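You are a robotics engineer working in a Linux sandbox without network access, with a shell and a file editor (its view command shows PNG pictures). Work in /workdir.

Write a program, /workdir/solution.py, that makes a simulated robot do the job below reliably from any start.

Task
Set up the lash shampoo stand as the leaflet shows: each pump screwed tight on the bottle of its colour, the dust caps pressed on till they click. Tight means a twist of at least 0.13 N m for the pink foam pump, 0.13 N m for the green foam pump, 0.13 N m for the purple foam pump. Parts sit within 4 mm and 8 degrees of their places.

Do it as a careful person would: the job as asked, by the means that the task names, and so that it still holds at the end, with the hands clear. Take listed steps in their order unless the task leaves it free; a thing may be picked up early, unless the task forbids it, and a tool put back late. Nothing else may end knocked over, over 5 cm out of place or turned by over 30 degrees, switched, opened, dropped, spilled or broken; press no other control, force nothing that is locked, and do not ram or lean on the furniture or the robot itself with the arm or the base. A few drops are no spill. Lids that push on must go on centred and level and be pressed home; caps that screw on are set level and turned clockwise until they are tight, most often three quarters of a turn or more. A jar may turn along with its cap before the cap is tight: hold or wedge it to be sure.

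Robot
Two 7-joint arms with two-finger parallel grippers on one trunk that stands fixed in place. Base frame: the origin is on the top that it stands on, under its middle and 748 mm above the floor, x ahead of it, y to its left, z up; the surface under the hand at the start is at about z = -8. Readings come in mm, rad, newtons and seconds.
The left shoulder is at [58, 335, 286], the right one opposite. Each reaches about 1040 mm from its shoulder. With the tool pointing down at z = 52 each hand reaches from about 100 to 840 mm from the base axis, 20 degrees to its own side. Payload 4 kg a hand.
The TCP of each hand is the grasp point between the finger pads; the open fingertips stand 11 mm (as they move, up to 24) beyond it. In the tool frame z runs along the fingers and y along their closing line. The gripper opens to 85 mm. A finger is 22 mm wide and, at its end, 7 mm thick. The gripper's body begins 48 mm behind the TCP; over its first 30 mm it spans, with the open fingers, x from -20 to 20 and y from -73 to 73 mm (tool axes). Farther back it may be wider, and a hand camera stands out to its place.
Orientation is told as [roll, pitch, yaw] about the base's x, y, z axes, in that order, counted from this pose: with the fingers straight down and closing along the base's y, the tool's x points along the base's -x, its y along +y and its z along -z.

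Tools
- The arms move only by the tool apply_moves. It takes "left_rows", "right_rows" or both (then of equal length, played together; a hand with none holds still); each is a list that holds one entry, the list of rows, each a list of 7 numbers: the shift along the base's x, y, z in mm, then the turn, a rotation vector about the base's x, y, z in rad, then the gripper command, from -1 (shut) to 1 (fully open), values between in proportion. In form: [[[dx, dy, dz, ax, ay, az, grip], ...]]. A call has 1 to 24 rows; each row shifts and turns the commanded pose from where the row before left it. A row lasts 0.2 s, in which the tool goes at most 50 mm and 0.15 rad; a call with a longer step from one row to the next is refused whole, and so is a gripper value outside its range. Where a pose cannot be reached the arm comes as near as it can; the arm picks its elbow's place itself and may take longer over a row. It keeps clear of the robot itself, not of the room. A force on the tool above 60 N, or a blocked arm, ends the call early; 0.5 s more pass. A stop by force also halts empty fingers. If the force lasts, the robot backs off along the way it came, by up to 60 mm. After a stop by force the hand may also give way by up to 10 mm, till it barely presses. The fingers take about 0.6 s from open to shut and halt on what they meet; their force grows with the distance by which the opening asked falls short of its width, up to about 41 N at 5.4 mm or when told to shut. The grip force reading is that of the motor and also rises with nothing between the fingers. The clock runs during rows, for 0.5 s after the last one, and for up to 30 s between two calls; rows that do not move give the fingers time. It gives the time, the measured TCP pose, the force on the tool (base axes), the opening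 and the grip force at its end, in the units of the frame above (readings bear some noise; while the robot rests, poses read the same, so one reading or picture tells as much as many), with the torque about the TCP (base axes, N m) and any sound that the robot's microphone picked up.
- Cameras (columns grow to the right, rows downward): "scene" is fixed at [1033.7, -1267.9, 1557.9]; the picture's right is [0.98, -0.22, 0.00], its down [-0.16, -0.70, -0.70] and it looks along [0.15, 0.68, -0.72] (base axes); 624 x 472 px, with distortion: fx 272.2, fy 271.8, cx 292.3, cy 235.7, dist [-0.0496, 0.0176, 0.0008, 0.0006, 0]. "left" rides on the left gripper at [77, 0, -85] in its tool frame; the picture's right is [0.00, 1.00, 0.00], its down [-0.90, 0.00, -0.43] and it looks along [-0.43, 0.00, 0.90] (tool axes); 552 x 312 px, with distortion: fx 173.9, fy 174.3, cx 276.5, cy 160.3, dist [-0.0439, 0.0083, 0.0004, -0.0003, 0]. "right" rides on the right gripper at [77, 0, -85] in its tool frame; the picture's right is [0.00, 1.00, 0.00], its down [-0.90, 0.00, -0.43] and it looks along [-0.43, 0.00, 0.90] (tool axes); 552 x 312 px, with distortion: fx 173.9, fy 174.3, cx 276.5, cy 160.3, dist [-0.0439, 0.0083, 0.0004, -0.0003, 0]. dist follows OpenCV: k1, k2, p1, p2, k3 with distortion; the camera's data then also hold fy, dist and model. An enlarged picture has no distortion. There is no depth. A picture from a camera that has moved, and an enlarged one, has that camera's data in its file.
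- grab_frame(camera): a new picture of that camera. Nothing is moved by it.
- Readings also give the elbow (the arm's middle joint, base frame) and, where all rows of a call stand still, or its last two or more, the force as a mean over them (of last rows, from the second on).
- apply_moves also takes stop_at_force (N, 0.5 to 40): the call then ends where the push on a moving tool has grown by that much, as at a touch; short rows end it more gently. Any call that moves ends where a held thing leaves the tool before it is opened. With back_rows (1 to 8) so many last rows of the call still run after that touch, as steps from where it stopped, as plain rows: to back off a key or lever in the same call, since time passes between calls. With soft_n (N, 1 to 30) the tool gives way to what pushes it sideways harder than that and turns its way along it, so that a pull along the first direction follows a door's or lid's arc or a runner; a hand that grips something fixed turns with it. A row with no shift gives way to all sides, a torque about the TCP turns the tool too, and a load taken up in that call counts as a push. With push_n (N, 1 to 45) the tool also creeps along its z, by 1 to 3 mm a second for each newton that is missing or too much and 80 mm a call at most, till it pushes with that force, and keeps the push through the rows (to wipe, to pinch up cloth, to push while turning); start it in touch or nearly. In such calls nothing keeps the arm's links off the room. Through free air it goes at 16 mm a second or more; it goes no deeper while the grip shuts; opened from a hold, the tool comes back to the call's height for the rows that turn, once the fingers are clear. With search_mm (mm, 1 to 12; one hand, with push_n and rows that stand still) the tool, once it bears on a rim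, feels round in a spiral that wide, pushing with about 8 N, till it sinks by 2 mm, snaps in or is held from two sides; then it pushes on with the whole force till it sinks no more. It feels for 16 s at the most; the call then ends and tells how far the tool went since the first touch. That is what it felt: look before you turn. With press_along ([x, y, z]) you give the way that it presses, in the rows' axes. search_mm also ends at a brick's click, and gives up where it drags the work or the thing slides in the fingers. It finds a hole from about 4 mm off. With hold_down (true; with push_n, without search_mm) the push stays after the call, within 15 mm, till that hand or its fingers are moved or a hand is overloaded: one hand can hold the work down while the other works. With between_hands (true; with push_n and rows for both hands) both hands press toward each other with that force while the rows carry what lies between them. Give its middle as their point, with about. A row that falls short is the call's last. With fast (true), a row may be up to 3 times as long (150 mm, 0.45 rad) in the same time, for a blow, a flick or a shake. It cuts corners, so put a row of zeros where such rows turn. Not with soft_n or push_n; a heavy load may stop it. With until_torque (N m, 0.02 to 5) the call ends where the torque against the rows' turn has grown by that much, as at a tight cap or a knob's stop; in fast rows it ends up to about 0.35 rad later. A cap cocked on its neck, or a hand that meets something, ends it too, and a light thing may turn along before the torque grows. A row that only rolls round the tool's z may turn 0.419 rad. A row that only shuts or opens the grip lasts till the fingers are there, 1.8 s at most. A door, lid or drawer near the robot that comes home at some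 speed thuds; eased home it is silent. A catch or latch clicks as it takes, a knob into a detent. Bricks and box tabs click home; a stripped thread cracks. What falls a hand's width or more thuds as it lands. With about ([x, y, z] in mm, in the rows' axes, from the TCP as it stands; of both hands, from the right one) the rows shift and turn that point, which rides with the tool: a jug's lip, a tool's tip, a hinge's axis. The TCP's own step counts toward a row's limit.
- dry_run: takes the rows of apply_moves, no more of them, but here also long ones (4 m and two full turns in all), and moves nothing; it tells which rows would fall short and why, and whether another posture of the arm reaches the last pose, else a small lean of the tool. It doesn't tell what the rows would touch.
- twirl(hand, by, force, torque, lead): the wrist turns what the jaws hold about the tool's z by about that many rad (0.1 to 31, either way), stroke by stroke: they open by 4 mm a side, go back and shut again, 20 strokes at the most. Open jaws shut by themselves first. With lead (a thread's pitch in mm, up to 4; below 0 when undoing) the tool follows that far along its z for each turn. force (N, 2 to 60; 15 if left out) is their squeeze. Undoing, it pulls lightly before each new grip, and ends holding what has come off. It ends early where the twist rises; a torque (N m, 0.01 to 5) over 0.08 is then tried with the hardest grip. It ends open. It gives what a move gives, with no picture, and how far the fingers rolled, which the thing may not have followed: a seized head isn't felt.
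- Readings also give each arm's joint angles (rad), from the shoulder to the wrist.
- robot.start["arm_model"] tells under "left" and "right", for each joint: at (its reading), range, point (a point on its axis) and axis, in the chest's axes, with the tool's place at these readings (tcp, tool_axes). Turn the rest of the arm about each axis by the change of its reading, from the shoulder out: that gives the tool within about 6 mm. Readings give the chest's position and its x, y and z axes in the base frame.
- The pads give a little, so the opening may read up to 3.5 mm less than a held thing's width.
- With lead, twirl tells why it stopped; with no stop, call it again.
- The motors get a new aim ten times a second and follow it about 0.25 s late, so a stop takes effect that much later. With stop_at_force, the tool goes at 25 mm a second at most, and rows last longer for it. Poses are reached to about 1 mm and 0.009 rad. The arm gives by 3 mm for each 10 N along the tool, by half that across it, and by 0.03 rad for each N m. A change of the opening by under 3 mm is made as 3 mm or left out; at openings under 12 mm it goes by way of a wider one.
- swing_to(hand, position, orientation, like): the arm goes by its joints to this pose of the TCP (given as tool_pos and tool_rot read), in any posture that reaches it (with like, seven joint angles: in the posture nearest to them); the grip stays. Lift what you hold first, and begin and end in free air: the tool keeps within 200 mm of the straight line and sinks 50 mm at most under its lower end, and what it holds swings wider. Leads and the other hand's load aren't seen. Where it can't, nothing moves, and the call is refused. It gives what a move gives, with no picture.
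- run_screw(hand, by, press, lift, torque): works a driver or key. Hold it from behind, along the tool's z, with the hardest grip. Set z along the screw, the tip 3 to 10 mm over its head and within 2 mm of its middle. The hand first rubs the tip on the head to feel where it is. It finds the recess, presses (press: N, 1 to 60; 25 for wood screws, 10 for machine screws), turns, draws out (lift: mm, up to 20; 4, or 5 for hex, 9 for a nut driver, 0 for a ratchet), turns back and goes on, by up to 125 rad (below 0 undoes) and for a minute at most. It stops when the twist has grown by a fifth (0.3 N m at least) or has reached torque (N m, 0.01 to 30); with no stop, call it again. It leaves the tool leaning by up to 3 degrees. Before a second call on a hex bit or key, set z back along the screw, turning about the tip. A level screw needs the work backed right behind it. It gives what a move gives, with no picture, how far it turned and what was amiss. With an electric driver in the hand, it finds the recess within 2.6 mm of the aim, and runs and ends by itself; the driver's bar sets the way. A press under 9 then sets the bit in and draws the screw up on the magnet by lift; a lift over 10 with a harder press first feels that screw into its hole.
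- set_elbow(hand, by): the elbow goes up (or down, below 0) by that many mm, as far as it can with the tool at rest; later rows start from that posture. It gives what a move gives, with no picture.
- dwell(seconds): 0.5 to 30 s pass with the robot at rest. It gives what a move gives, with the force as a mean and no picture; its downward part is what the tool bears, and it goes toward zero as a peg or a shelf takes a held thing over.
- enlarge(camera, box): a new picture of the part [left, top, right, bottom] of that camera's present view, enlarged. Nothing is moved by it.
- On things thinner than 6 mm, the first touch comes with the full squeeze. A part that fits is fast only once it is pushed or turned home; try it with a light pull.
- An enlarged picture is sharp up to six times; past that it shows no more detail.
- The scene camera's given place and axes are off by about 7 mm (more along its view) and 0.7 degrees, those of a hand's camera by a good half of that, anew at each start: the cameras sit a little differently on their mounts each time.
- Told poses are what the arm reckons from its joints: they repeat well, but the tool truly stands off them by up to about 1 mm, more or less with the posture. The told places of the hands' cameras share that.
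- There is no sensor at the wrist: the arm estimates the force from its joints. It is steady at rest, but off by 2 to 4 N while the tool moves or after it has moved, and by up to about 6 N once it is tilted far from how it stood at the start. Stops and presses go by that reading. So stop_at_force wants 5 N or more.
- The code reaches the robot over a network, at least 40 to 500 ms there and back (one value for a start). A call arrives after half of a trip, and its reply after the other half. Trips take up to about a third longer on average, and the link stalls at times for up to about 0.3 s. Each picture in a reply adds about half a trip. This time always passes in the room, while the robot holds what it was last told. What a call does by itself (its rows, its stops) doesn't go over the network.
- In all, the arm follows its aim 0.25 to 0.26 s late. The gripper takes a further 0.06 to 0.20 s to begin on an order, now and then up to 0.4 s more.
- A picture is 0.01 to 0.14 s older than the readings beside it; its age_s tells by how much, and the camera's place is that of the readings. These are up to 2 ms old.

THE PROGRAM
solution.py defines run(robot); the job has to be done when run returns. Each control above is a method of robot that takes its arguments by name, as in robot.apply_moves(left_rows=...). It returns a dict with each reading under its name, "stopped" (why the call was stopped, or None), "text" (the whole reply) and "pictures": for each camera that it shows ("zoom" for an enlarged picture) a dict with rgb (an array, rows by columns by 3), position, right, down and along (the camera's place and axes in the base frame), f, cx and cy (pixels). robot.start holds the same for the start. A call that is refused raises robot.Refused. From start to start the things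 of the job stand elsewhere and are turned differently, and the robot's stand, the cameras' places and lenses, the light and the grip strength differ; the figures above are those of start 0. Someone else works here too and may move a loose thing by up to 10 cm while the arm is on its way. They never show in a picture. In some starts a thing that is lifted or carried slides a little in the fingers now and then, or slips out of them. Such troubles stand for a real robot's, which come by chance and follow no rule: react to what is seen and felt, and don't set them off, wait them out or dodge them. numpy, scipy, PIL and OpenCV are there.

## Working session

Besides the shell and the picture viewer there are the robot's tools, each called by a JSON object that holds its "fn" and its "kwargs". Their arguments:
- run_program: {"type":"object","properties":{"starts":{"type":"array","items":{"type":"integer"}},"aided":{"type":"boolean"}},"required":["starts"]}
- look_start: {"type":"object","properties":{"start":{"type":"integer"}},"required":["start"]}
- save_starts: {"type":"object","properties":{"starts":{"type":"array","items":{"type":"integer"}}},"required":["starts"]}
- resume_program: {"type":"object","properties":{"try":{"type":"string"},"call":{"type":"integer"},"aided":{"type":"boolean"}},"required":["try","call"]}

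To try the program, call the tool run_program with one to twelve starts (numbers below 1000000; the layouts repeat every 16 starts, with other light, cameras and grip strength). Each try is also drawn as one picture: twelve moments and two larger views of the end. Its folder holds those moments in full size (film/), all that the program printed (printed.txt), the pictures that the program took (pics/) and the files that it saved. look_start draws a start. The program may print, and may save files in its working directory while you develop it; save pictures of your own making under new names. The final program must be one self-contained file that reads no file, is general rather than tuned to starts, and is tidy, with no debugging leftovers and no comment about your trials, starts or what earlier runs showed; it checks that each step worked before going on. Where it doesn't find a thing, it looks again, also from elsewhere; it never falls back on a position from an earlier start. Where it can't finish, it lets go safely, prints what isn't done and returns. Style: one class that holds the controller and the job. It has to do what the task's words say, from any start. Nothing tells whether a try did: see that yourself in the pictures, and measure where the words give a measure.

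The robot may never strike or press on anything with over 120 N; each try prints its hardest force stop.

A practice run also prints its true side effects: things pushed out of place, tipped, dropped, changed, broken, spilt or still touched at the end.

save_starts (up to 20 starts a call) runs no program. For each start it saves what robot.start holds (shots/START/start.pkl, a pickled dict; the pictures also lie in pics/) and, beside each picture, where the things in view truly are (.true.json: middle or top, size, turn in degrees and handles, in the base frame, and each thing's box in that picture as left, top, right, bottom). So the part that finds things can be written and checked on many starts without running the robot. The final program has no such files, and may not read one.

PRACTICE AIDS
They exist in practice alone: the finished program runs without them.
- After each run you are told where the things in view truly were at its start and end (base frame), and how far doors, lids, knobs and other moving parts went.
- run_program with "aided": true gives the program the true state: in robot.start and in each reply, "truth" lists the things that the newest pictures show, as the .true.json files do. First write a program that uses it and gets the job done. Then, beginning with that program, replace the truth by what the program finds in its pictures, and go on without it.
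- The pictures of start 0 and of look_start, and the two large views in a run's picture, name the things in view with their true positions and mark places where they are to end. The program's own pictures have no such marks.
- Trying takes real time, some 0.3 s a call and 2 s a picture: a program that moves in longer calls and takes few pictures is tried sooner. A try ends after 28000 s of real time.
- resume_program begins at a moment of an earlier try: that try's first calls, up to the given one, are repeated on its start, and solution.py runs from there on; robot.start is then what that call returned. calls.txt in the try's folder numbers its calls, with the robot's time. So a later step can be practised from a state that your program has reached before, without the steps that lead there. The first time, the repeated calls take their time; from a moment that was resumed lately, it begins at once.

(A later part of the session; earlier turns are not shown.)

{"fn": "run_program", "kwargs": {"starts": [184,185,186,187,188,189,190,191,192,193]}}

```text
start 184: the program ran to its end; ended at 2240 s after 1366 calls; force stops 0; side effects: none; picture: runs/052_start184/film.png
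truly, at the start (base frame, mm): foamer stand middle [434.0, 20.0, 8.0], turned 105.0 degrees; pink foamer bottle middle [305.0, -201.0, 45.0], turned 36.0 degrees; green foamer bottle middle [142.0, -154.0, 45.0], turned 24.0 degrees; purple foamer bottle middle [289.0, -328.0, 45.0], turned 51.0 degrees; cleansing brush middle [173.0, -201.0, 47.0], turned 51.0 degrees; cleansing brush middle [222.0, -138.0, 47.0], turned 51.0 degrees; pink foam pump middle [602.0, 298.0, 16.0], turned -47.0 degrees; clear dust cap middle [624.0, 125.0, 15.0], turned 61.0 degrees; green foam pump middle [650.0, 251.0, 16.0], turned 177.0 degrees; clear dust cap middle [622.0, 24.0, 9.0], turned 139.0 degrees; purple foam pump middle [783.0, 146.0, 23.0], turned 174.0 degrees; clear dust cap middle [736.0, 171.0, 15.0], turned -17.0 degrees; pump tray middle [663.0, 226.0, 33.0], turned 50.0 degrees; lash shampoo stand leaflet middle [261.0, 206.0, 124.0], turned 44.0 degrees; bottle tray middle [245.0, -207.0, 7.0], turned 51.0 degrees
truly, at the end (base frame, mm): foamer stand middle [434.0, 19.0, 8.0], turned 104.0 degrees; pink foamer bottle middle [440.0, -51.0, 47.0], turned 61.0 degrees; green foamer bottle middle [424.0, 15.0, 47.0], turned 21.0 degrees; purple foamer bottle middle [407.0, 81.0, 47.0], turned 111.0 degrees; cleansing brush middle [453.0, 58.0, 49.0], turned 97.0 degrees; cleansing brush middle [469.0, -8.0, 49.0], turned 51.0 degrees; pink foam pump middle [440.0, -51.0, 69.0], turned 92.0 degrees; clear dust cap middle [424.0, 15.0, 114.0], turned 49.0 degrees; green foam pump middle [424.0, 15.0, 69.0], turned -102.0 degrees; clear dust cap middle [440.0, -51.0, 114.0], turned 128.0 degrees; purple foam pump middle [407.0, 81.0, 69.0], turned -71.0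 degrees; clear dust cap middle [407.0, 81.0, 114.0], turned -10.0 degrees; pink staff t-shirt middle [324.0, 651.0, 40.0], its own corners (two of the hem, then the upper outer ends) [[398.0, 592.0, 0.0], [303.0, 645.0, -2.0], [472.0, 689.0, 8.0], [333.0, 560.0, -2.0]], the middle of its top edge [267.0, 751.0, 1.0], 12% lying open; linen tub middle [334.0, 673.0, 34.0], turned 46.0 degrees; lash shampoo stand leaflet middle [261.0, 206.0, 124.0], turned 44.0 degrees
truly, parts that move: blonde brow powder case lid turns from 0 (shut) to 105 (open) degrees: -0 at the start, -0 to -0 on the way, -0 at the end; rose blush compact lid turns from 0 (shut) to 105 (open) degrees: 13.5 at the start, 13.5 to 13.5 on the way, 13.5 at the end; nude eye palette lid turns from 0 (shut) to 105 (open) degrees: 95.5 at the start, 95.5 to 95.5 on the way, 95.5 at the end
Setback: the pink pump slipped out of the fingers.
The stand is set up.

start 185: the program ran to its end; ended at 1559 s after 1088 calls; force stops 0; side effects: none; picture: runs/052_start185/film.png
truly, at the start (base frame, mm): foamer stand middle [492.0, 14.0, 10.0], turned 141.0 degrees; pink foamer bottle middle [318.0, -132.0, 47.0], turned 17.0 degrees; green foamer bottle middle [212.0, -183.0, 47.0], turned -58.0 degrees; purple foamer bottle middle [435.0, -265.0, 47.0], turned 25.0 degrees; cleansing brush middle [238.0, -242.0, 49.0], turned 56.0 degrees; cleansing brush middle [284.0, -176.0, 49.0], turned 56.0 degrees; pink foam pump middle [723.0, 326.0, 18.0], turned 164.0 degrees; clear dust cap middle [709.0, 104.0, 17.0], turned 52.0 degrees; green foam pump middle [649.0, 217.0, 18.0], turned 134.0 degrees; clear dust cap middle [765.0, 184.0, 17.0], turned -136.0 degrees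; purple foam pump middle [532.0, 231.0, 18.0], turned 19.0 degrees; clear dust cap middle [765.0, 255.0, 17.0], turned 55.0 degrees; lash shampoo stand leaflet middle [244.0, 154.0, 126.0], turned 54.0 degrees; pump tray middle [678.0, 253.0, 35.0], turned 52.0 degrees; bottle tray middle [310.0, -243.0, 9.0], turned 56.0 degrees
truly, at the end (base frame, mm): foamer stand middle [493.0, 14.0, 10.0], turned 141.0 degrees; pink foamer bottle middle [538.0, -39.0, 49.0], turned 30.0 degrees; green foamer bottle middle [486.0, 5.0, 49.0], turned -39.0 degrees; purple foamer bottle middle [433.0, 47.0, 49.0], turned 5.0 degrees; cleansing brush middle [484.0, 58.0, 51.0], turned 81.0 degrees; cleansing brush middle [537.0, 14.0, 51.0], turned 80.0 degrees; pink foam pump middle [538.0, -39.0, 71.0], turned 51.0 degrees; clear dust cap middle [433.0, 47.0, 116.0], turned -12.0 degrees; green foam pump middle [486.0, 5.0, 71.0], turned -156.0 degrees; clear dust cap middle [486.0, 5.0, 116.0], turned 158.0 degrees; purple foam pump middle [433.0, 47.0, 71.0], turned 121.0 degrees; clear dust cap middle [538.0, -39.0, 116.0], turned 35.0 degrees; pink staff t-shirt middle [317.0, 636.0, 42.0], its own corners (two of the hem, then the upper outer ends) [[395.0, 584.0, 2.0], [297.0, 628.0, 0.0], [460.0, 687.0, 10.0], [334.0, 546.0, 0.0]], the middle of its top edge [250.0, 730.0, 3.0], 12% lying open; linen tub middle [324.0, 659.0, 36.0], turned 52.0 degrees
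truly, parts that move: blonde brow powder case lid turns from 0 (shut) to 105 (open) degrees: -0 at the start, -0 to -0 on the way, -0 at the end; rose blush compact lid turns from 0 (shut) to 105 (open) degrees: -0 at the start, -0 to -0 on the way, -0 at the end; nude eye palette lid turns from 0 (shut) to 105 (open) degrees: 105 at the start, 105 to 105 on the way, 105 at the end
Setback: the fingers did not close on the pink pump.
Setback: the fingers did not close on the pink pump.
The stand is set up.

start 186: the program ran to its end; ended at 1483 s after 1033 calls; force stops 0; side effects: none; picture: runs/052_start186/film.png
truly, at the start (base frame, mm): foamer stand middle [502.0, -58.0, 15.0], turned 26.0 degrees; pink foamer bottle middle [322.0, -404.0, 52.0], turned -12.0 degrees; green foamer bottle middle [342.0, -182.0, 52.0], turned 20.0 degrees; purple foamer bottle middle [419.0, -324.0, 52.0], turned 59.0 degrees; cleansing brush middle [255.0, -287.0, 54.0], turned 46.0 degrees; cleansing brush middle [310.0, -229.0, 54.0], turned 46.0 degrees; pink foam pump middle [712.0, 344.0, 23.0], turned -33.0 degrees; clear dust cap middle [807.0, 126.0, 22.0], turned -67.0 degrees; green foam pump middle [688.0, 132.0, 23.0], turned -80.0 degrees; clear dust cap middle [713.0, -31.0, 16.0], turned -124.0 degrees; purple foam pump middle [777.0, 228.0, 21.0], turned 163.0 degrees; clear dust cap middle [774.0, 57.0, 22.0], turned 6.0 degrees; lash shampoo stand leaflet middle [291.0, 135.0, 131.0], turned 45.0 degrees; bottle tray middle [326.0, -299.0, 14.0], turned 46.0 degrees; pump tray middle [714.0, 165.0, 40.0], turned 48.0 degrees
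truly, at the end (base frame, mm): foamer stand middle [503.0, -59.0, 15.0], turned 26.0 degrees; pink foamer bottle middle [437.0, -76.0, 54.0], turned -11.0 degrees; green foamer bottle middle [500.0, -49.0, 54.0], turned 12.0 degrees; purple foamer bottle middle [561.0, -19.0, 54.0], turned 52.0 degrees; cleansing brush middle [546.0, -69.0, 56.0], turned -38.0 degrees; cleansing brush middle [485.0, -98.0, 56.0], turned 12.0 degrees; pink foam pump middle [437.0, -76.0, 76.0], turned -45.0 degrees; clear dust cap middle [500.0, -49.0, 122.0], turned -121.0 degrees; green foam pump middle [500.0, -49.0, 76.0], turned 135.0 degrees; clear dust cap middle [437.0, -77.0, 123.0], turned -115.0 degrees; purple foam pump middle [561.0, -19.0, 76.0], turned -124.0 degrees; clear dust cap middle [561.0, -19.0, 122.0], turned -32.0 degrees; pink staff t-shirt middle [397.0, 582.0, 47.0], its own corners (two of the hem, then the upper outer ends) [[472.0, 524.0, 7.0], [377.0, 575.0, 5.0], [544.0, 622.0, 15.0], [408.0, 491.0, 5.0]], the middle of its top edge [338.0, 680.0, 8.0], 12% lying open; linen tub middle [407.0, 604.0, 41.0], turned 47.0 degrees; bottle tray middle [326.0, -299.0, 14.0], turned 46.0 degrees
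truly, parts that move: rose blush compact lid turns from 0 (shut) to 105 (open) degrees: 6.6 at the start, 6.6 to 6.6 on the way, 6.6 at the end; blonde brow powder case lid turns from 0 (shut) to 105 (open) degrees: -0 at the start, -0 to -0 on the way, -0 at the end; nude eye palette lid turns from 0 (shut) to 105 (open) degrees: 100.2 at the start, 100.2 to 100.2 on the way, 100.2 at the end
The stand is set up.

start 187: the program ran to its end; ended at 1689 s after 1016 calls; force stops 0; side effects: none; picture: runs/052_start187/film.png
truly, at the start (base frame, mm): foamer stand middle [490.0, -33.0, 9.0], turned -139.0 degrees; pink foamer bottle middle [309.0, -136.0, 46.0], turned 89.0 degrees; green foamer bottle middle [499.0, -262.0, 46.0], turned -132.0 degrees; purple foamer bottle middle [313.0, -342.0, 46.0], turned -25.0 degrees; cleansing brush middle [282.0, -263.0, 48.0], turned 55.0 degrees; cleansing brush middle [328.0, -198.0, 48.0], turned 55.0 degrees; pink foam pump middle [693.0, 365.0, 24.0], turned -65.0 degrees; clear dust cap middle [696.0, 89.0, 16.0], turned -65.0 degrees; green foam pump middle [609.0, 108.0, 11.0], turned -86.0 degrees; clear dust cap middle [780.0, 146.0, 16.0], turned -85.0 degrees; purple foam pump middle [686.0, 193.0, 17.0], turned 84.0 degrees; clear dust cap middle [760.0, 239.0, 16.0], turned 65.0 degrees; lash shampoo stand leaflet middle [300.0, 149.0, 125.0], turned 57.0 degrees; bottle tray middle [354.0, -265.0, 8.0], turned 55.0 degrees; pump tray middle [700.0, 204.0, 34.0], turned 51.0 degrees
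truly, at the end (base frame, mm): foamer stand middle [491.0, -33.0, 9.0], turned -140.0 degrees; pink foamer bottle middle [552.0, 2.0, 48.0], turned 159.0 degrees; green foamer bottle middle [500.0, -42.0, 48.0], turned -141.0 degrees; purple foamer bottle middle [449.0, -86.0, 48.0], turned 24.0 degrees; cleansing brush middle [448.0, -33.0, 50.0], turned -126.0 degrees; cleansing brush middle [500.0, 12.0, 50.0], turned -166.0 degrees; pink foam pump middle [552.0, 2.0, 70.0], turned -146.0 degrees; clear dust cap middle [552.0, 2.0, 116.0], turned -86.0 degrees; green foam pump middle [500.0, -42.0, 70.0], turned 102.0 degrees; clear dust cap middle [449.0, -86.0, 116.0], turned -158.0 degrees; purple foam pump middle [449.0, -86.0, 70.0], turned 10.0 degrees; clear dust cap middle [500.0, -42.0, 116.0], turned 27.0 degrees; pink staff t-shirt middle [351.0, 603.0, 41.0], its own corners (two of the hem, then the upper outer ends) [[430.0, 551.0, 1.0], [331.0, 595.0, -1.0], [495.0, 653.0, 10.0], [368.0, 513.0, -1.0]], the middle of its top edge [286.0, 698.0, 3.0], 12% lying open; linen tub middle [359.0, 626.0, 35.0], turned 51.0 degrees; bottle tray middle [354.0, -265.0, 8.0], turned 55.0 degrees
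truly, parts that move: blonde brow powder case lid turns from 0 (shut) to 105 (open) degrees: 13.6 at the start, 13.6 to 13.6 on the way, 13.6 at the end; rose blush compact lid turns from 0 (shut) to 105 (open) degrees: -0 at the start, -0 to -0 on the way, -0 at the end; nude eye palette lid turns from 0 (shut) to 105 (open) degrees: 93.7 at the start, 93.7 to 93.7 on the way, 93.7 at the end
Setback: the cap is no longer where it was.
The stand is set up.

start 188: the program ran to its end; ended at 1921 s after 1158 calls; force stops 0; side effects: none; picture: runs/052_start188/film.png
truly, at the start (base frame, mm): foamer stand middle [518.0, -36.0, 11.0], turned 103.0 degrees; pink foamer bottle middle [349.0, -198.0, 48.0], turned 159.0 degrees; green foamer bottle middle [291.0, -375.0, 48.0], turned 66.0 degrees; purple foamer bottle middle [366.0, -333.0, 48.0], turned 25.0 degrees; cleansing brush middle [219.0, -244.0, 50.0], turned 45.0 degrees; cleansing brush middle [275.0, -187.0, 50.0], turned 45.0 degrees; pink foam pump middle [687.0, 276.0, 19.0], turned -133.0 degrees; clear dust cap middle [699.0, 71.0, 18.0], turned -175.0 degrees; green foam pump middle [880.0, 285.0, 20.0], turned 141.0 degrees; clear dust cap middle [717.0, 4.0, 18.0], turned 127.0 degrees; purple foam pump middle [742.0, 319.0, 13.0], turned 170.0 degrees; clear dust cap middle [823.0, 149.0, 18.0], turned 4.0 degrees; lash shampoo stand leaflet middle [299.0, 147.0, 127.0], turned 40.0 degrees; bottle tray middle [290.0, -258.0, 10.0], turned 45.0 degrees; pump tray middle [745.0, 137.0, 36.0], turned 38.0 degrees
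truly, at the end (base frame, mm): foamer stand middle [517.0, -35.0, 11.0], turned 103.0 degrees; pink foamer bottle middle [520.0, -104.0, 50.0], turned 175.0 degrees; green foamer bottle middle [506.0, -38.0, 50.0], turned 62.0 degrees; purple foamer bottle middle [490.0, 28.0, 50.0], turned -8.0 degrees; cleansing brush middle [537.0, 4.0, 52.0], turned 41.0 degrees; cleansing brush middle [555.0, -64.0, 52.0], turned 41.0 degrees; pink foam pump middle [520.0, -104.0, 72.0], turned 3.0 degrees; clear dust cap middle [490.0, 28.0, 118.0], turned -168.0 degrees; green foam pump middle [506.0, -38.0, 72.0], turned -82.0 degrees; clear dust cap middle [520.0, -104.0, 118.0], turned 171.0 degrees; purple foam pump middle [490.0, 28.0, 72.0], turned -118.0 degrees; clear dust cap middle [506.0, -38.0, 118.0], turned -13.0 degrees; pink staff t-shirt middle [483.0, 599.0, 43.0], its own corners (two of the hem, then the upper outer ends) [[548.0, 532.0, 3.0], [461.0, 596.0, 1.0], [634.0, 618.0, 12.0], [480.0, 508.0, 1.0]], the middle of its top edge [438.0, 705.0, 5.0], 12% lying open; linen tub middle [495.0, 620.0, 37.0], turned 39.0 degrees; bottle tray middle [290.0, -258.0, 10.0], turned 45.0 degrees
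truly, parts that move: blonde brow powder case lid turns from 0 (shut) to 105 (open) degrees: -0 at the start, -0 to -0 on the way, -0 at the end; rose blush compact lid turns from 0 (shut) to 105 (open) degrees: 17.7 at the start, 17.7 to 17.7 on the way, 17.7 at the end
Setback: the fingers did not close on the cap.
Setback: the cap is no longer where it was.
The stand is set up.

start 189: the program ran to its end; ended at 1671 s after 1013 calls; force stops 0; side effects: none; picture: runs/052_start189/film.png
truly, at the start (base frame, mm): foamer stand middle [530.0, -30.0, 14.0], turned 167.0 degrees; pink foamer bottle middle [371.0, -184.0, 52.0], turned 35.0 degrees; green foamer bottle middle [230.0, -217.0, 52.0], turned 67.0 degrees; purple foamer bottle middle [288.0, -299.0, 52.0], turned -105.0 degrees; cleansing brush middle [267.0, -244.0, 53.0], turned 54.0 degrees; cleansing brush middle [314.0, -180.0, 53.0], turned 54.0 degrees; pink foam pump middle [691.0, 209.0, 23.0], turned 105.0 degrees; clear dust cap middle [756.0, 122.0, 21.0], turned 22.0 degrees; green foam pump middle [570.0, 307.0, 16.0], turned 61.0 degrees; clear dust cap middle [641.0, 59.0, 15.0], turned -10.0 degrees; purple foam pump middle [822.0, 416.0, 24.0], turned -165.0 degrees; clear dust cap middle [810.0, 190.0, 21.0], turned 153.0 degrees; lash shampoo stand leaflet middle [262.0, 142.0, 131.0], turned 51.0 degrees; bottle tray middle [339.0, -248.0, 13.0], turned 54.0 degrees; pump tray middle [686.0, 217.0, 39.0], turned 51.0 degrees
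truly, at the end (base frame, mm): foamer stand middle [532.0, -30.0, 14.0], turned 167.0 degrees; pink foamer bottle middle [596.0, -57.0, 54.0], turned 63.0 degrees; green foamer bottle middle [530.0, -43.0, 54.0], turned 93.0 degrees; purple foamer bottle middle [463.0, -28.0, 54.0], turned -66.0 degrees; cleansing brush middle [571.0, -10.0, 55.0], turned 24.0 degrees; cleansing brush middle [504.0, 4.0, 55.0], turned -1.0 degrees; pink foam pump middle [596.0, -57.0, 76.0], turned 129.0 degrees; clear dust cap middle [530.0, -43.0, 121.0], turned -26.0 degrees; green foam pump middle [530.0, -43.0, 76.0], turned -117.0 degrees; clear dust cap middle [596.0, -57.0, 121.0], turned 35.0 degrees; purple foam pump middle [463.0, -28.0, 76.0], turned -79.0 degrees; clear dust cap middle [463.0, -28.0, 121.0], turned 87.0 degrees; pink staff t-shirt middle [341.0, 620.0, 47.0], its own corners (two of the hem, then the upper outer ends) [[419.0, 567.0, 7.0], [321.0, 612.0, 5.0], [485.0, 669.0, 15.0], [357.0, 530.0, 4.0]], the middle of its top edge [276.0, 715.0, 8.0], 12% lying open; linen tub middle [349.0, 643.0, 41.0], turned 51.0 degrees
truly, parts that move: blonde brow powder case lid turns from 0 (shut) to 105 (open) degrees: 13.3 at the start, 13.3 to 13.3 on the way, 13.3 at the end; rose blush compact lid turns from 0 (shut) to 105 (open) degrees: -0 at the start, -0 to -0 on the way, -0 at the end; nude eye palette lid turns from 0 (shut) to 105 (open) degrees: 101.6 at the start, 101.6 to 101.6 on the way, 101.6 at the end
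The stand is set up.

start 190: the program ran to its end; ended at 1670 s after 1028 calls; force stops 0; side effects: none; picture: runs/052_start190/film.png
truly, at the start (base frame, mm): foamer stand middle [477.0, -63.0, 8.0], turned -48.0 degrees; pink foamer bottle middle [353.0, -209.0, 46.0], turned 54.0 degrees; green foamer bottle middle [272.0, -140.0, 46.0], turned -142.0 degrees; purple foamer bottle middle [198.0, -234.0, 46.0], turned -149.0 degrees; cleansing brush middle [275.0, -209.0, 47.0], turned 54.0 degrees; pink foam pump middle [610.0, 263.0, 16.0], turned -123.0 degrees; clear dust cap middle [641.0, 68.0, 9.0], turned 86.0 degrees; green foam pump middle [674.0, 349.0, 23.0], turned 19.0 degrees; clear dust cap middle [701.0, 16.0, 9.0], turned 73.0 degrees; purple foam pump middle [797.0, 445.0, 18.0], turned -104.0 degrees; clear dust cap middle [794.0, 213.0, 15.0], turned -72.0 degrees; lash shampoo stand leaflet middle [286.0, 128.0, 125.0], turned 51.0 degrees; bottle tray middle [300.0, -276.0, 7.0], turned 54.0 degrees; pump tray middle [698.0, 210.0, 33.0], turned 50.0 degrees
truly, at the end (base frame, mm): foamer stand middle [474.0, -64.0, 8.0], turned -48.0 degrees; pink foamer bottle middle [437.0, -5.0, 48.0], turned 39.0 degrees; green foamer bottle middle [484.0, -57.0, 48.0], turned -119.0 degrees; purple foamer bottle middle [528.0, -107.0, 48.0], turned -136.0 degrees; cleansing brush middle [477.0, -109.0, 49.0], turned -121.0 degrees; cleansing brush middle [432.0, -57.0, 49.0], turned -152.0 degrees; pink foam pump middle [437.0, -5.0, 69.0], turned -42.0 degrees; clear dust cap middle [437.0, -5.0, 115.0], turned 41.0 degrees; green foam pump middle [484.0, -57.0, 69.0], turned 67.0 degrees; clear dust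 cap middle [528.0, -107.0, 115.0], turned 108.0 degrees; purple foam pump middle [528.0, -107.0, 69.0], turned -154.0 degrees; clear dust cap middle [484.0, -57.0, 115.0], turned -147.0 degrees; pink staff t-shirt middle [356.0, 614.0, 41.0], its own corners (two of the hem, then the upper outer ends) [[433.0, 561.0, 0.0], [335.0, 606.0, -1.0], [500.0, 662.0, 9.0], [371.0, 524.0, -2.0]], the middle of its top edge [291.0, 710.0, 2.0], 12% lying open; linen tub middle [364.0, 637.0, 35.0], turned 50.0 degrees; bottle tray middle [300.0, -276.0, 7.0], turned 54.0 degrees
truly, parts that move: blonde brow powder case lid turns from 0 (shut) to 105 (open) degrees: -0 at the start, -0 to -0 on the way, -0 at the end; rose blush compact lid turns from 0 (shut) to 105 (open) degrees: -0 at the start, -0 to -0 on the way, -0 at the end; nude eye palette lid turns from 0 (shut) to 105 (open) degrees: 97.4 at the start, 97.4 to 97.4 on the way, 97.4 at the end
Setback: the cap is no longer where it was.
The stand is set up.

start 191: the program ran to its end; ended at 1689 s after 1062 calls; force stops 0; side effects: none; picture: runs/052_start191/film.png
truly, at the start (base frame, mm): foamer stand middle [652.0, 202.0, 7.0], turned 132.0 degrees; pink foamer bottle middle [554.0, -63.0, 44.0], turned 8.0 degrees; green foamer bottle middle [806.0, -116.0, 44.0], turned -40.0 degrees; purple foamer bottle middle [763.0, -25.0, 44.0], turned -26.0 degrees; cleansing brush middle [637.0, -170.0, 46.0], turned 104.0 degrees; cleansing brush middle [618.0, -92.0, 46.0], turned 104.0 degrees; pink foam pump middle [474.0, 532.0, 15.0], turned -59.0 degrees; clear dust cap middle [651.0, 408.0, 14.0], turned 137.0 degrees; green foam pump middle [609.0, 519.0, 15.0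], turned -28.0 degrees; clear dust cap middle [726.0, 450.0, 14.0], turned 17.0 degrees; purple foam pump middle [511.0, 387.0, 22.0], turned 50.0 degrees; clear dust cap middle [669.0, 577.0, 14.0], turned 91.0 degrees; pump tray middle [610.0, 503.0, 32.0], turned 91.0 degrees; lash shampoo stand leaflet middle [338.0, 170.0, 124.0], turned 88.0 degrees
truly, at the end (base frame, mm): foamer stand middle [653.0, 203.0, 7.0], turned 132.0 degrees; pink foamer bottle middle [690.0, 144.0, 46.0], turned 37.0 degrees; green foamer bottle middle [645.0, 195.0, 46.0], turned -81.0 degrees; purple foamer bottle middle [600.0, 246.0, 46.0], turned -4.0 degrees; cleansing brush middle [697.0, 196.0, 48.0], turned -11.0 degrees; cleansing brush middle [652.0, 246.0, 48.0], turned -7.0 degrees; pink foam pump middle [690.0, 144.0, 68.0], turned -97.0 degrees; clear dust cap middle [690.0, 144.0, 114.0], turned 89.0 degrees; green foam pump middle [645.0, 195.0, 68.0], turned -68.0 degrees; clear dust cap middle [600.0, 246.0, 114.0], turned -43.0 degrees; purple foam pump middle [600.0, 246.0, 68.0], turned -46.0 degrees; clear dust cap middle [645.0, 195.0, 114.0], turned 42.0 degrees; pink staff t-shirt middle [75.0, 554.0, 40.0], its own corners (two of the hem, then the upper outer ends) [[168.0, 571.0, -1.0], [66.0, 534.0, -3.0], [143.0, 690.0, 8.0], [150.0, 501.0, -3.0]], the middle of its top edge [-38.0, 576.0, 1.0], 12% lying open; linen tub middle [65.0, 576.0, 33.0], turned 95.0 degrees; pump tray middle [610.0, 503.0, 32.0], turned 91.0 degrees
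truly, parts that move: rose blush compact lid turns from 0 (shut) to 105 (open) degrees: -0 at the start, -0 to -0 on the way, -0 at the end; nude eye palette lid turns from 0 (shut) to 105 (open) degrees: 98.4 at the start, 98.4 to 98.4 on the way, 98.4 at the end
Setback: the cap is no longer where it was.
The stand is set up.

start 192: the program ran to its end; ended at 1884 s after 1115 calls; force stops 0; side effects: none; picture: runs/052_start192/film.png
truly, at the start (base frame, mm): foamer stand middle [460.0, -53.0, 8.0], turned -64.0 degrees; pink foamer bottle middle [366.0, -166.0, 45.0], turned 146.0 degrees; green foamer bottle middle [418.0, -305.0, 45.0], turned 46.0 degrees; purple foamer bottle middle [239.0, -175.0, 45.0], turned -148.0 degrees; cleansing brush middle [252.0, -246.0, 47.0], turned 49.0 degrees; cleansing brush middle [305.0, -186.0, 47.0], turned 49.0 degrees; pink foam pump middle [746.0, 373.0, 10.0], turned 25.0 degrees; clear dust cap middle [645.0, 1.0, 9.0], turned 4.0 degrees; green foam pump middle [475.0, 380.0, 17.0], turned -97.0 degrees; clear dust cap middle [742.0, 120.0, 15.0], turned 68.0 degrees; purple foam pump middle [641.0, 204.0, 16.0], turned -23.0 degrees; clear dust cap middle [781.0, 159.0, 15.0], turned 126.0 degrees; pump tray middle [673.0, 182.0, 33.0], turned 48.0 degrees; lash shampoo stand leaflet middle [253.0, 150.0, 124.0], turned 43.0 degrees; bottle tray middle [324.0, -255.0, 7.0], turned 49.0 degrees; pink staff t-shirt middle [344.0, 597.0, 40.0], its own corners (two of the hem, then the upper outer ends) [[420.0, 541.0, 0.0], [324.0, 590.0, -2.0], [490.0, 640.0, 8.0], [356.0, 507.0, -2.0]], the middle of its top edge [283.0, 695.0, 1.0], 12% lying open
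truly, at the end (base frame, mm): foamer stand middle [458.0, -53.0, 8.0], turned -64.0 degrees; pink foamer bottle middle [440.0, 13.0, 47.0], turned 70.0 degrees; green foamer bottle middle [470.0, -48.0, 47.0], turned 31.0 degrees; purple foamer bottle middle [500.0, -109.0, 47.0], turned -143.0 degrees; cleansing brush middle [419.0, -34.0, 49.0], turned 158.0 degrees; cleansing brush middle [448.0, -95.0, 49.0], turned 150.0 degrees; pink foam pump middle [440.0, 13.0, 69.0], turned -165.0 degrees; clear dust cap middle [440.0, 13.0, 115.0], turned -51.0 degrees; green foam pump middle [470.0, -48.0, 69.0], turned 24.0 degrees; clear dust cap middle [470.0, -48.0, 115.0], turned 59.0 degrees; purple foam pump middle [500.0, -109.0, 69.0], turned 6.0 degrees; clear dust cap middle [500.0, -109.0, 115.0], turned 116.0 degrees; pink staff t-shirt middle [344.0, 597.0, 40.0], its own corners (two of the hem, then the upper outer ends) [[420.0, 541.0, 0.0], [324.0, 590.0, -2.0], [490.0, 640.0, 8.0], [356.0, 507.0, -2.0]], the middle of its top edge [283.0, 695.0, 1.0], 12% lying open; linen tub middle [353.0, 620.0, 34.0], turned 48.0 degrees
truly, parts that move: blonde brow powder case lid turns from 0 (shut) to 105 (open) degrees: -0 at the start, -0 to -0 on the way, -0 at the end; rose blush compact lid turns from 0 (shut) to 105 (open) degrees: -0 at the start, -0 to -0 on the way, -0 at the end; nude eye palette lid turns from 0 (shut) to 105 (open) degrees: 105 at the start, 105 to 105 on the way, 105 at the end
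Setback: the cap is no longer where it was.
The stand is set up.

start 193: the program ran to its end; ended at 1657 s after 1139 calls; force stops 0; side effects: none; picture: runs/052_start193/film.png
truly, at the start (base frame, mm): foamer stand middle [489.0, -35.0, 11.0], turned 59.0 degrees; pink foamer bottle middle [155.0, -199.0, 48.0], turned 99.0 degrees; green foamer bottle middle [265.0, -316.0, 48.0], turned 75.0 degrees; purple foamer bottle middle [377.0, -270.0, 48.0], turned 168.0 degrees; cleansing brush middle [221.0, -186.0, 50.0], turned 41.0 degrees; cleansing brush middle [282.0, -134.0, 50.0], turned 41.0 degrees; pink foam pump middle [771.0, 306.0, 13.0], turned 95.0 degrees; clear dust cap middle [674.0, 140.0, 18.0], turned -30.0 degrees; green foam pump middle [707.0, 243.0, 26.0], turned 177.0 degrees; clear dust cap middle [720.0, 98.0, 18.0], turned 145.0 degrees; purple foam pump middle [602.0, 108.0, 19.0], turned -54.0 degrees; clear dust cap middle [816.0, 165.0, 18.0], turned -150.0 degrees; lash shampoo stand leaflet middle [233.0, 162.0, 128.0], turned 41.0 degrees; bottle tray middle [291.0, -206.0, 10.0], turned 41.0 degrees; pump tray middle [695.0, 199.0, 36.0], turned 43.0 degrees
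truly, at the end (base frame, mm): foamer stand middle [489.0, -35.0, 11.0], turned 59.0 degrees; pink foamer bottle middle [445.0, -88.0, 50.0], turned 110.0 degrees; green foamer bottle middle [479.0, -30.0, 50.0], turned 68.0 degrees; purple foamer bottle middle [514.0, 29.0, 50.0], turned 143.0 degrees; cleansing brush middle [531.0, -21.0, 52.0], turned -19.0 degrees; cleansing brush middle [496.0, -79.0, 52.0], turned 35.0 degrees; pink foam pump middle [445.0, -88.0, 72.0], turned -121.0 degrees; clear dust cap middle [445.0, -88.0, 118.0], turned -42.0 degrees; green foam pump middle [479.0, -30.0, 72.0], turned -52.0 degrees; clear dust cap middle [479.0, -30.0, 118.0], turned 145.0 degrees; purple foam pump middle [514.0, 29.0, 72.0], turned -102.0 degrees; clear dust cap middle [514.0, 29.0, 118.0], turned 160.0 degrees; pink staff t-shirt middle [403.0, 641.0, 44.0], its own corners (two of the hem, then the upper outer ends) [[474.0, 578.0, 3.0], [382.0, 636.0, 1.0], [552.0, 672.0, 12.0], [408.0, 550.0, 1.0]], the middle of its top edge [351.0, 743.0, 5.0], 12% lying open; linen tub middle [414.0, 662.0, 37.0], turned 43.0 degrees
truly, parts that move: blonde brow powder case lid turns from 0 (shut) to 105 (open) degrees: -0 at the start, -0 to -0 on the way, -0 at the end; rose blush compact lid turns from 0 (shut) to 105 (open) degrees: -0 at the start, -0 to -0 on the way, -0 at the end; nude eye palette lid turns from 0 (shut) to 105 (open) degrees: 105 at the start, 105 to 105 on the way, 105 at the end
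The stand is set up.
```

```bash
cd /workdir; cmp solution.py tmp/solution_052.py && echo same; sed -n 780,960p runs/052_start186/calls.txt | awk '{printf "%s:%s:%s ", $1, $2, substr($4,1,3)}'; echo; cat src/x0.py; cat src/x1.py; ./mk.sh
```

```text
same
780:1169.1:app 781:1169.9:app 782:1170.7:app 783:1171.7:app 784:1173.0:app 785:1173.1:enl 786:1176.0:swi 787:1177.6:swi 788:1179.4:swi 789:1180.6:swi 790:1180.6:dry 791:1180.7:enl 792:1181.4:enl 793:1184.3:swi 794:1184.3:enl 795:1188.2:swi 796:1188.3:enl 797:1196.5:swi 798:1196.6:enl 799:1200.1:swi 800:1200.2:dry 801:1200.2:enl 802:1200.8:enl 803:1201.7:app 804:1202.5:app 805:1203.2:app 806:1205.7:app 807:1206.7:app 808:1207.7:app 809:1209.0:app 810:1210.0:app 811:1212.1:swi 812:1213.3:app 813:1213.3:enl 814:1216.1:swi 815:1216.1:enl 816:1217.9:swi 817:1218.0:dry 818:1218.0:enl 819:1219.6:app 820:1220.4:app 821:1221.1:app 822:1222.6:app 823:1223.7:app 824:1225.8:app 825:1227.2:app 826:1228.2:app 827:1231.3:swi 828:1232.7:swi 829:1233.9:app 830:1234.0:enl 831:1236.5:swi 832:1236.6:enl 833:1239.7:swi 834:1242.8:swi 835:1245.8:swi 836:1248.9:swi 837:1251.7:swi 838:1251.8:dry 839:1253.1:app 840:1253.2:enl 841:1254.2:app 842:1256.0:app 843:1256.8:app 844:1257.6:app 845:1258.3:app 846:1259.3:app 847:1260.7:app 848:1260.8:enl 849:1263.4:swi 850:1264.6:swi 851:1265.5:swi 852:1266.6:swi 853:1267.5:swi 854:1268.4:swi 855:1269.4:swi 856:1270.3:swi 857:1271.3:swi 858:1272.3:swi 859:1273.3:swi 860:1274.6:swi 861:1275.5:swi 862:1275.6:dry 863:1275.7:enl 864:1276.2:enl 865:1277.1:app 866:1277.9:app 867:1278.6:app 868:1281.0:app 869:1282.1:app 870:1283.0:app 871:1284.4:app 872:1285.4:app 873:1287.0:swi 874:1288.2:app 875:1288.2:enl 876:1291.2:swi 877:1291.3:enl 878:1293.6:swi 879:1293.6:dry 880:1293.7:enl 881:1295.3:app 882:1296.2:app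 883:1297.0:app 884:1298.5:app 885:1299.6:app 886:1301.8:app 887:1303.2:app 888:1304.1:app 889:1306.4:swi 890:1307.8:app 891:1307.9:enl 892:1310.6:swi 893:1310.7:enl 894:1314.5:swi 895:1314.5:dry 896:1315.7:app 897:1315.8:enl 898:1316.8:app 899:1318.6:app 900:1319.4:app 901:1320.2:app 902:1321.0:app 903:1322.1:app 904:1323.5:app 905:1323.6:enl 906:1325.9:swi 907:1327.2:swi 908:1328.5:swi 909:1329.5:swi 910:1329.6:dry 911:1329.7:enl 912:1330.2:enl 913:1331.0:app 914:1331.8:app 915:1332.6:app 916:1335.0:app 917:1336.0:app 918:1337.0:app 919:1338.4:app 920:1339.4:app 921:1340.9:swi 922:1342.1:app 923:1342.2:enl 924:1345.3:swi 925:1345.3:enl 926:1347.8:swi 927:1347.9:dry 928:1347.9:enl 929:1349.0:app 930:1349.8:app 931:1350.5:app 932:1352.0:app 933:1353.2:app 934:1355.4:app 935:1356.7:app 936:1357.7:app 937:1361.5:swi 938:1364.5:swi 939:1366.7:swi 940:1369.6:swi 941:1369.7:enl 942:1372.3:swi 943:1372.4:enl 944:1377.0:swi 945:1377.1:dry 946:1378.3:app 947:1378.3:enl 948:1379.2:app 949:1381.1:app 950:1381.9:app 951:1382.6:app 952:1383.4:app 953:1384.6:app 954:1386.0:app 955:1386.0:enl 956:1388.3:swi 957:1389.7:swi 958:1391.2:swi 959:1392.3:swi 960:1392.3:dry 

T0=[{'name': 'foamer stand', 'centre': [460.0, -53.0, 8.0], 'size': [210.0, 90.0, 32.0], 'yaw': -64.0, 'tilt': 0, 'foot_top_z': [-8.0, 24.0]}, {'name': 'pink foamer bottle', 'centre': [366.0, -166.0, 45.0], 'size': [40.0, 40.0, 95.0], 'yaw': 146.0, 'tilt': 0, 'foot_top_z': [-2.0, 93.0]}, {'name': 'green foamer bottle', 'centre': [418.0, -305.0, 45.0], 'size': [40.0, 40.0, 95.0], 'yaw': 46.0, 'tilt': 0, 'foot_top_z': [-2.0, 93.0]}, {'name': 'purple foamer bottle', 'centre': [239.0, -175.0, 45.0], 'size': [40.0, 40.0, 95.0], 'yaw': -148.0, 'tilt': 0, 'foot_top_z': [-2.0, 93.0]}, {'name': 'cleansing brush', 'centre': [252.0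, -246.0, 47.0], 'size': [15.0, 15.0, 98.0], 'yaw': 49.0, 'tilt': 0, 'foot_top_z': [-2.0, 96.0]}, {'name': 'cleansing brush', 'centre': [305.0, -185.0, 47.0], 'size': [15.0, 15.0, 98.0], 'yaw': 49.0, 'tilt': 0, 'foot_top_z': [-2.0, 96.0]}, {'name': 'pink foam pump', 'centre': [783.0, 386.0, 10.0], 'size': [37.0, 37.0, 115.0], 'yaw': -159.0, 'tilt': 90, 'foot_top_z': [-12.0, 32.0]}, {'name': 'clear dust cap', 'centre': [645.0, 1.0, 9.0], 'size': [35.0, 35.0, 34.0], 'yaw': 4.0, 'tilt': 0, 'foot_top_z': [-8.0, 26.0]}, {'name': 'green foam pump', 'centre': [546.0, 381.0, 10.0], 'size': [37.0, 37.0, 115.0], 'yaw': -48.0, 'tilt': 90, 'foot_top_z': [-15.0, 36.0]}, {'name': 'clear dust cap', 'centre': [742.0, 120.0, 15.0], 'size': [35.0, 35.0, 34.0], 'yaw': 68.0, 'tilt': 0, 'foot_top_z': [-2.0, 32.0]}, {'name': 'purple foam pump', 'centre': [641.0, 204.0, 16.0], 'size': [37.0, 37.0, 115.0], 'yaw': -23.0, 'tilt': 90, 'foot_top_z': [-2.0, 35.0]}, {'name': 'clear dust cap', 'centre': [781.0, 159.0, 15.0], 'size': [35.0, 35.0, 34.0], 'yaw': 126.0, 'tilt': 0, 'foot_top_z': [-2.0, 32.0]}, {'name': 'pump tray', 'centre': [673.0, 182.0, 33.0], 'size': [250.0, 280.0, 82.0], 'yaw': 48.0, 'tilt': 0, 'foot_top_z': [-8.0, 74.0]}, {'name': 'bottle tray', 'centre': [324.0, -255.0, 7.0], 'size': [250.0, 280.0, 30.0], 'yaw': 49.0, 'tilt': 0, 'foot_top_z': [-8.0, 22.0]}, {'name': 'lash shampoo stand leaflet', 'centre': [253.0, 150.0, 124.0], 'size': [420.0, 193.0, 265.0], 'yaw': 43.0, 'tilt': 0, 'foot_top_z': [-8.0, 257.0]}]
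def setup(robot):
    np.set_printoptions(precision=1,suppress=True)
    j=LashStandJob(robot); j.load_truth(T0)
    for h in HANDS: j.opening[h]=j.state[h+'_opening']
    for p in j.parts:
        if p.kind=='pump':
            c=p.foot+57.5*p.axis; p.axis=-heading(np.radians(dict(green=42,pink=111,purple=157)[p.colour])); p.foot=c-57.5*p.axis
        if p.kind=='bottle': p.foot=transform(j.stand,[(*POCKETS[p.colour],-24.5)])[0]
    return j

def run(robot):
    j=setup(robot); j.opening['left']=52; j.opening['right']=12
    np.set_printoptions(precision=1,suppress=True,linewidth=200)
    j.stand=make_pose([461,-52.3,24],yaw_matrix(np.radians(-64.7)))
    j.parts=[p for p in j.parts if not(p.kind=='pump' and p.colour=='green')]
    for p in j.parts:
        if p.kind=='pump': p.foot=transform(j.stand,[(*POCKETS[p.colour],-12.5)])[0]; p.axis=UP
    j.park('right')
    for k,br in enumerate([c for c in j.parts if c.kind=='brush']):
        foot=transform(j.stand,[(*BRUSH_HOLES[k],-24)])[0]
        G=j.direct_grasps(br,foot,45,['stand'],hands=['right']); print([(g.hand,round(np.degrees(g.slant)),round(g.cost,1)) for g in G[:8]])
        h=j.xtake(br,G); j.robot.grab_frame(camera=h)
        goal=j.xplace(h,foot,45,['stand']); j.settle(h,shifted(goal,UP*29+np.array([k*1.5,0,0]))); j.robot.grab_frame(camera=h); j.tr(['brush','foamer stand'])
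        j.move(h,shifted(goal,-UP*8),stop_at_force=6); j.say('in',h); print('height',j.pose(h)[2,3]-goal[2,3])
        if j.pose(h)[2,3]-goal[2,3]>15:
            j.play(h,np.zeros((3,6)),push_n=8,search_mm=4); j.say('search',h); print(j.state['text'][-300:]); print('height',j.pose(h)[2,3]-goal[2,3])
            j.play(h,np.zeros((3,6)),push_n=1)
        j.xrelease(h,foot); j.tr(['brush','foamer stand']); j.snap(foot+UP*50,80)
2181 ../solution.py
```

{"fn": "run_program", "kwargs": {"starts": [186], "aided": true}}

```text
start 186: the program ran to its end; ended at 1486 s after 1041 calls; force stops 0; side effects: none; picture: runs/053_start186/film.png
truly, at the start (base frame, mm): foamer stand middle [502.0, -58.0, 15.0], turned 26.0 degrees; pink foamer bottle middle [322.0, -404.0, 52.0], turned -12.0 degrees; green foamer bottle middle [342.0, -182.0, 52.0], turned 20.0 degrees; purple foamer bottle middle [419.0, -324.0, 52.0], turned 59.0 degrees; cleansing brush middle [255.0, -287.0, 54.0], turned 46.0 degrees; cleansing brush middle [310.0, -229.0, 54.0], turned 46.0 degrees; pink foam pump middle [712.0, 344.0, 23.0], turned -33.0 degrees; clear dust cap middle [807.0, 126.0, 22.0], turned -67.0 degrees; green foam pump middle [688.0, 132.0, 23.0], turned -80.0 degrees; clear dust cap middle [713.0, -31.0, 16.0], turned -124.0 degrees; purple foam pump middle [777.0, 228.0, 21.0], turned 163.0 degrees; clear dust cap middle [774.0, 57.0, 22.0], turned 6.0 degrees; lash shampoo stand leaflet middle [291.0, 135.0, 131.0], turned 45.0 degrees; bottle tray middle [326.0, -299.0, 14.0], turned 46.0 degrees; pump tray middle [714.0, 165.0, 40.0], turned 48.0 degrees
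truly, at the end (base frame, mm): foamer stand middle [504.0, -59.0, 15.0], turned 25.0 degrees; pink foamer bottle middle [438.0, -77.0, 54.0], turned 46.0 degrees; green foamer bottle middle [499.0, -50.0, 54.0], turned 12.0 degrees; purple foamer bottle middle [562.0, -20.0, 54.0], turned 100.0 degrees; cleansing brush middle [485.0, -99.0, 56.0], turned 26.0 degrees; cleansing brush middle [547.0, -69.0, 56.0], turned -33.0 degrees; pink foam pump middle [438.0, -77.0, 76.0], turned -151.0 degrees; clear dust cap middle [499.0, -50.0, 122.0], turned -122.0 degrees; green foam pump middle [499.0, -50.0, 76.0], turned 121.0 degrees; clear dust cap middle [438.0, -77.0, 122.0], turned -65.0 degrees; purple foam pump middle [562.0, -20.0, 76.0], turned -110.0 degrees; clear dust cap middle [562.0, -20.0, 122.0], turned -35.0 degrees; pink staff t-shirt middle [397.0, 582.0, 47.0], its own corners (two of the hem, then the upper outer ends) [[472.0, 524.0, 7.0], [377.0, 575.0, 5.0], [544.0, 622.0, 15.0], [408.0, 491.0, 5.0]], the middle of its top edge [338.0, 680.0, 8.0], 12% lying open; linen tub middle [407.0, 604.0, 41.0], turned 47.0 degrees; bottle tray middle [327.0, -299.0, 14.0], turned 46.0 degrees
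truly, parts that move: rose blush compact lid turns from 0 (shut) to 105 (open) degrees: 6.6 at the start, 6.6 to 6.6 on the way, 6.6 at the end; blonde brow powder case lid turns from 0 (shut) to 105 (open) degrees: -0 at the start, -0 to -0 on the way, -0 at the end; nude eye palette lid turns from 0 (shut) to 105 (open) degrees: 100.2 at the start, 100.2 to 100.2 on the way, 100.2 at the end
The stand is set up. setbacks 1 MB 469
```

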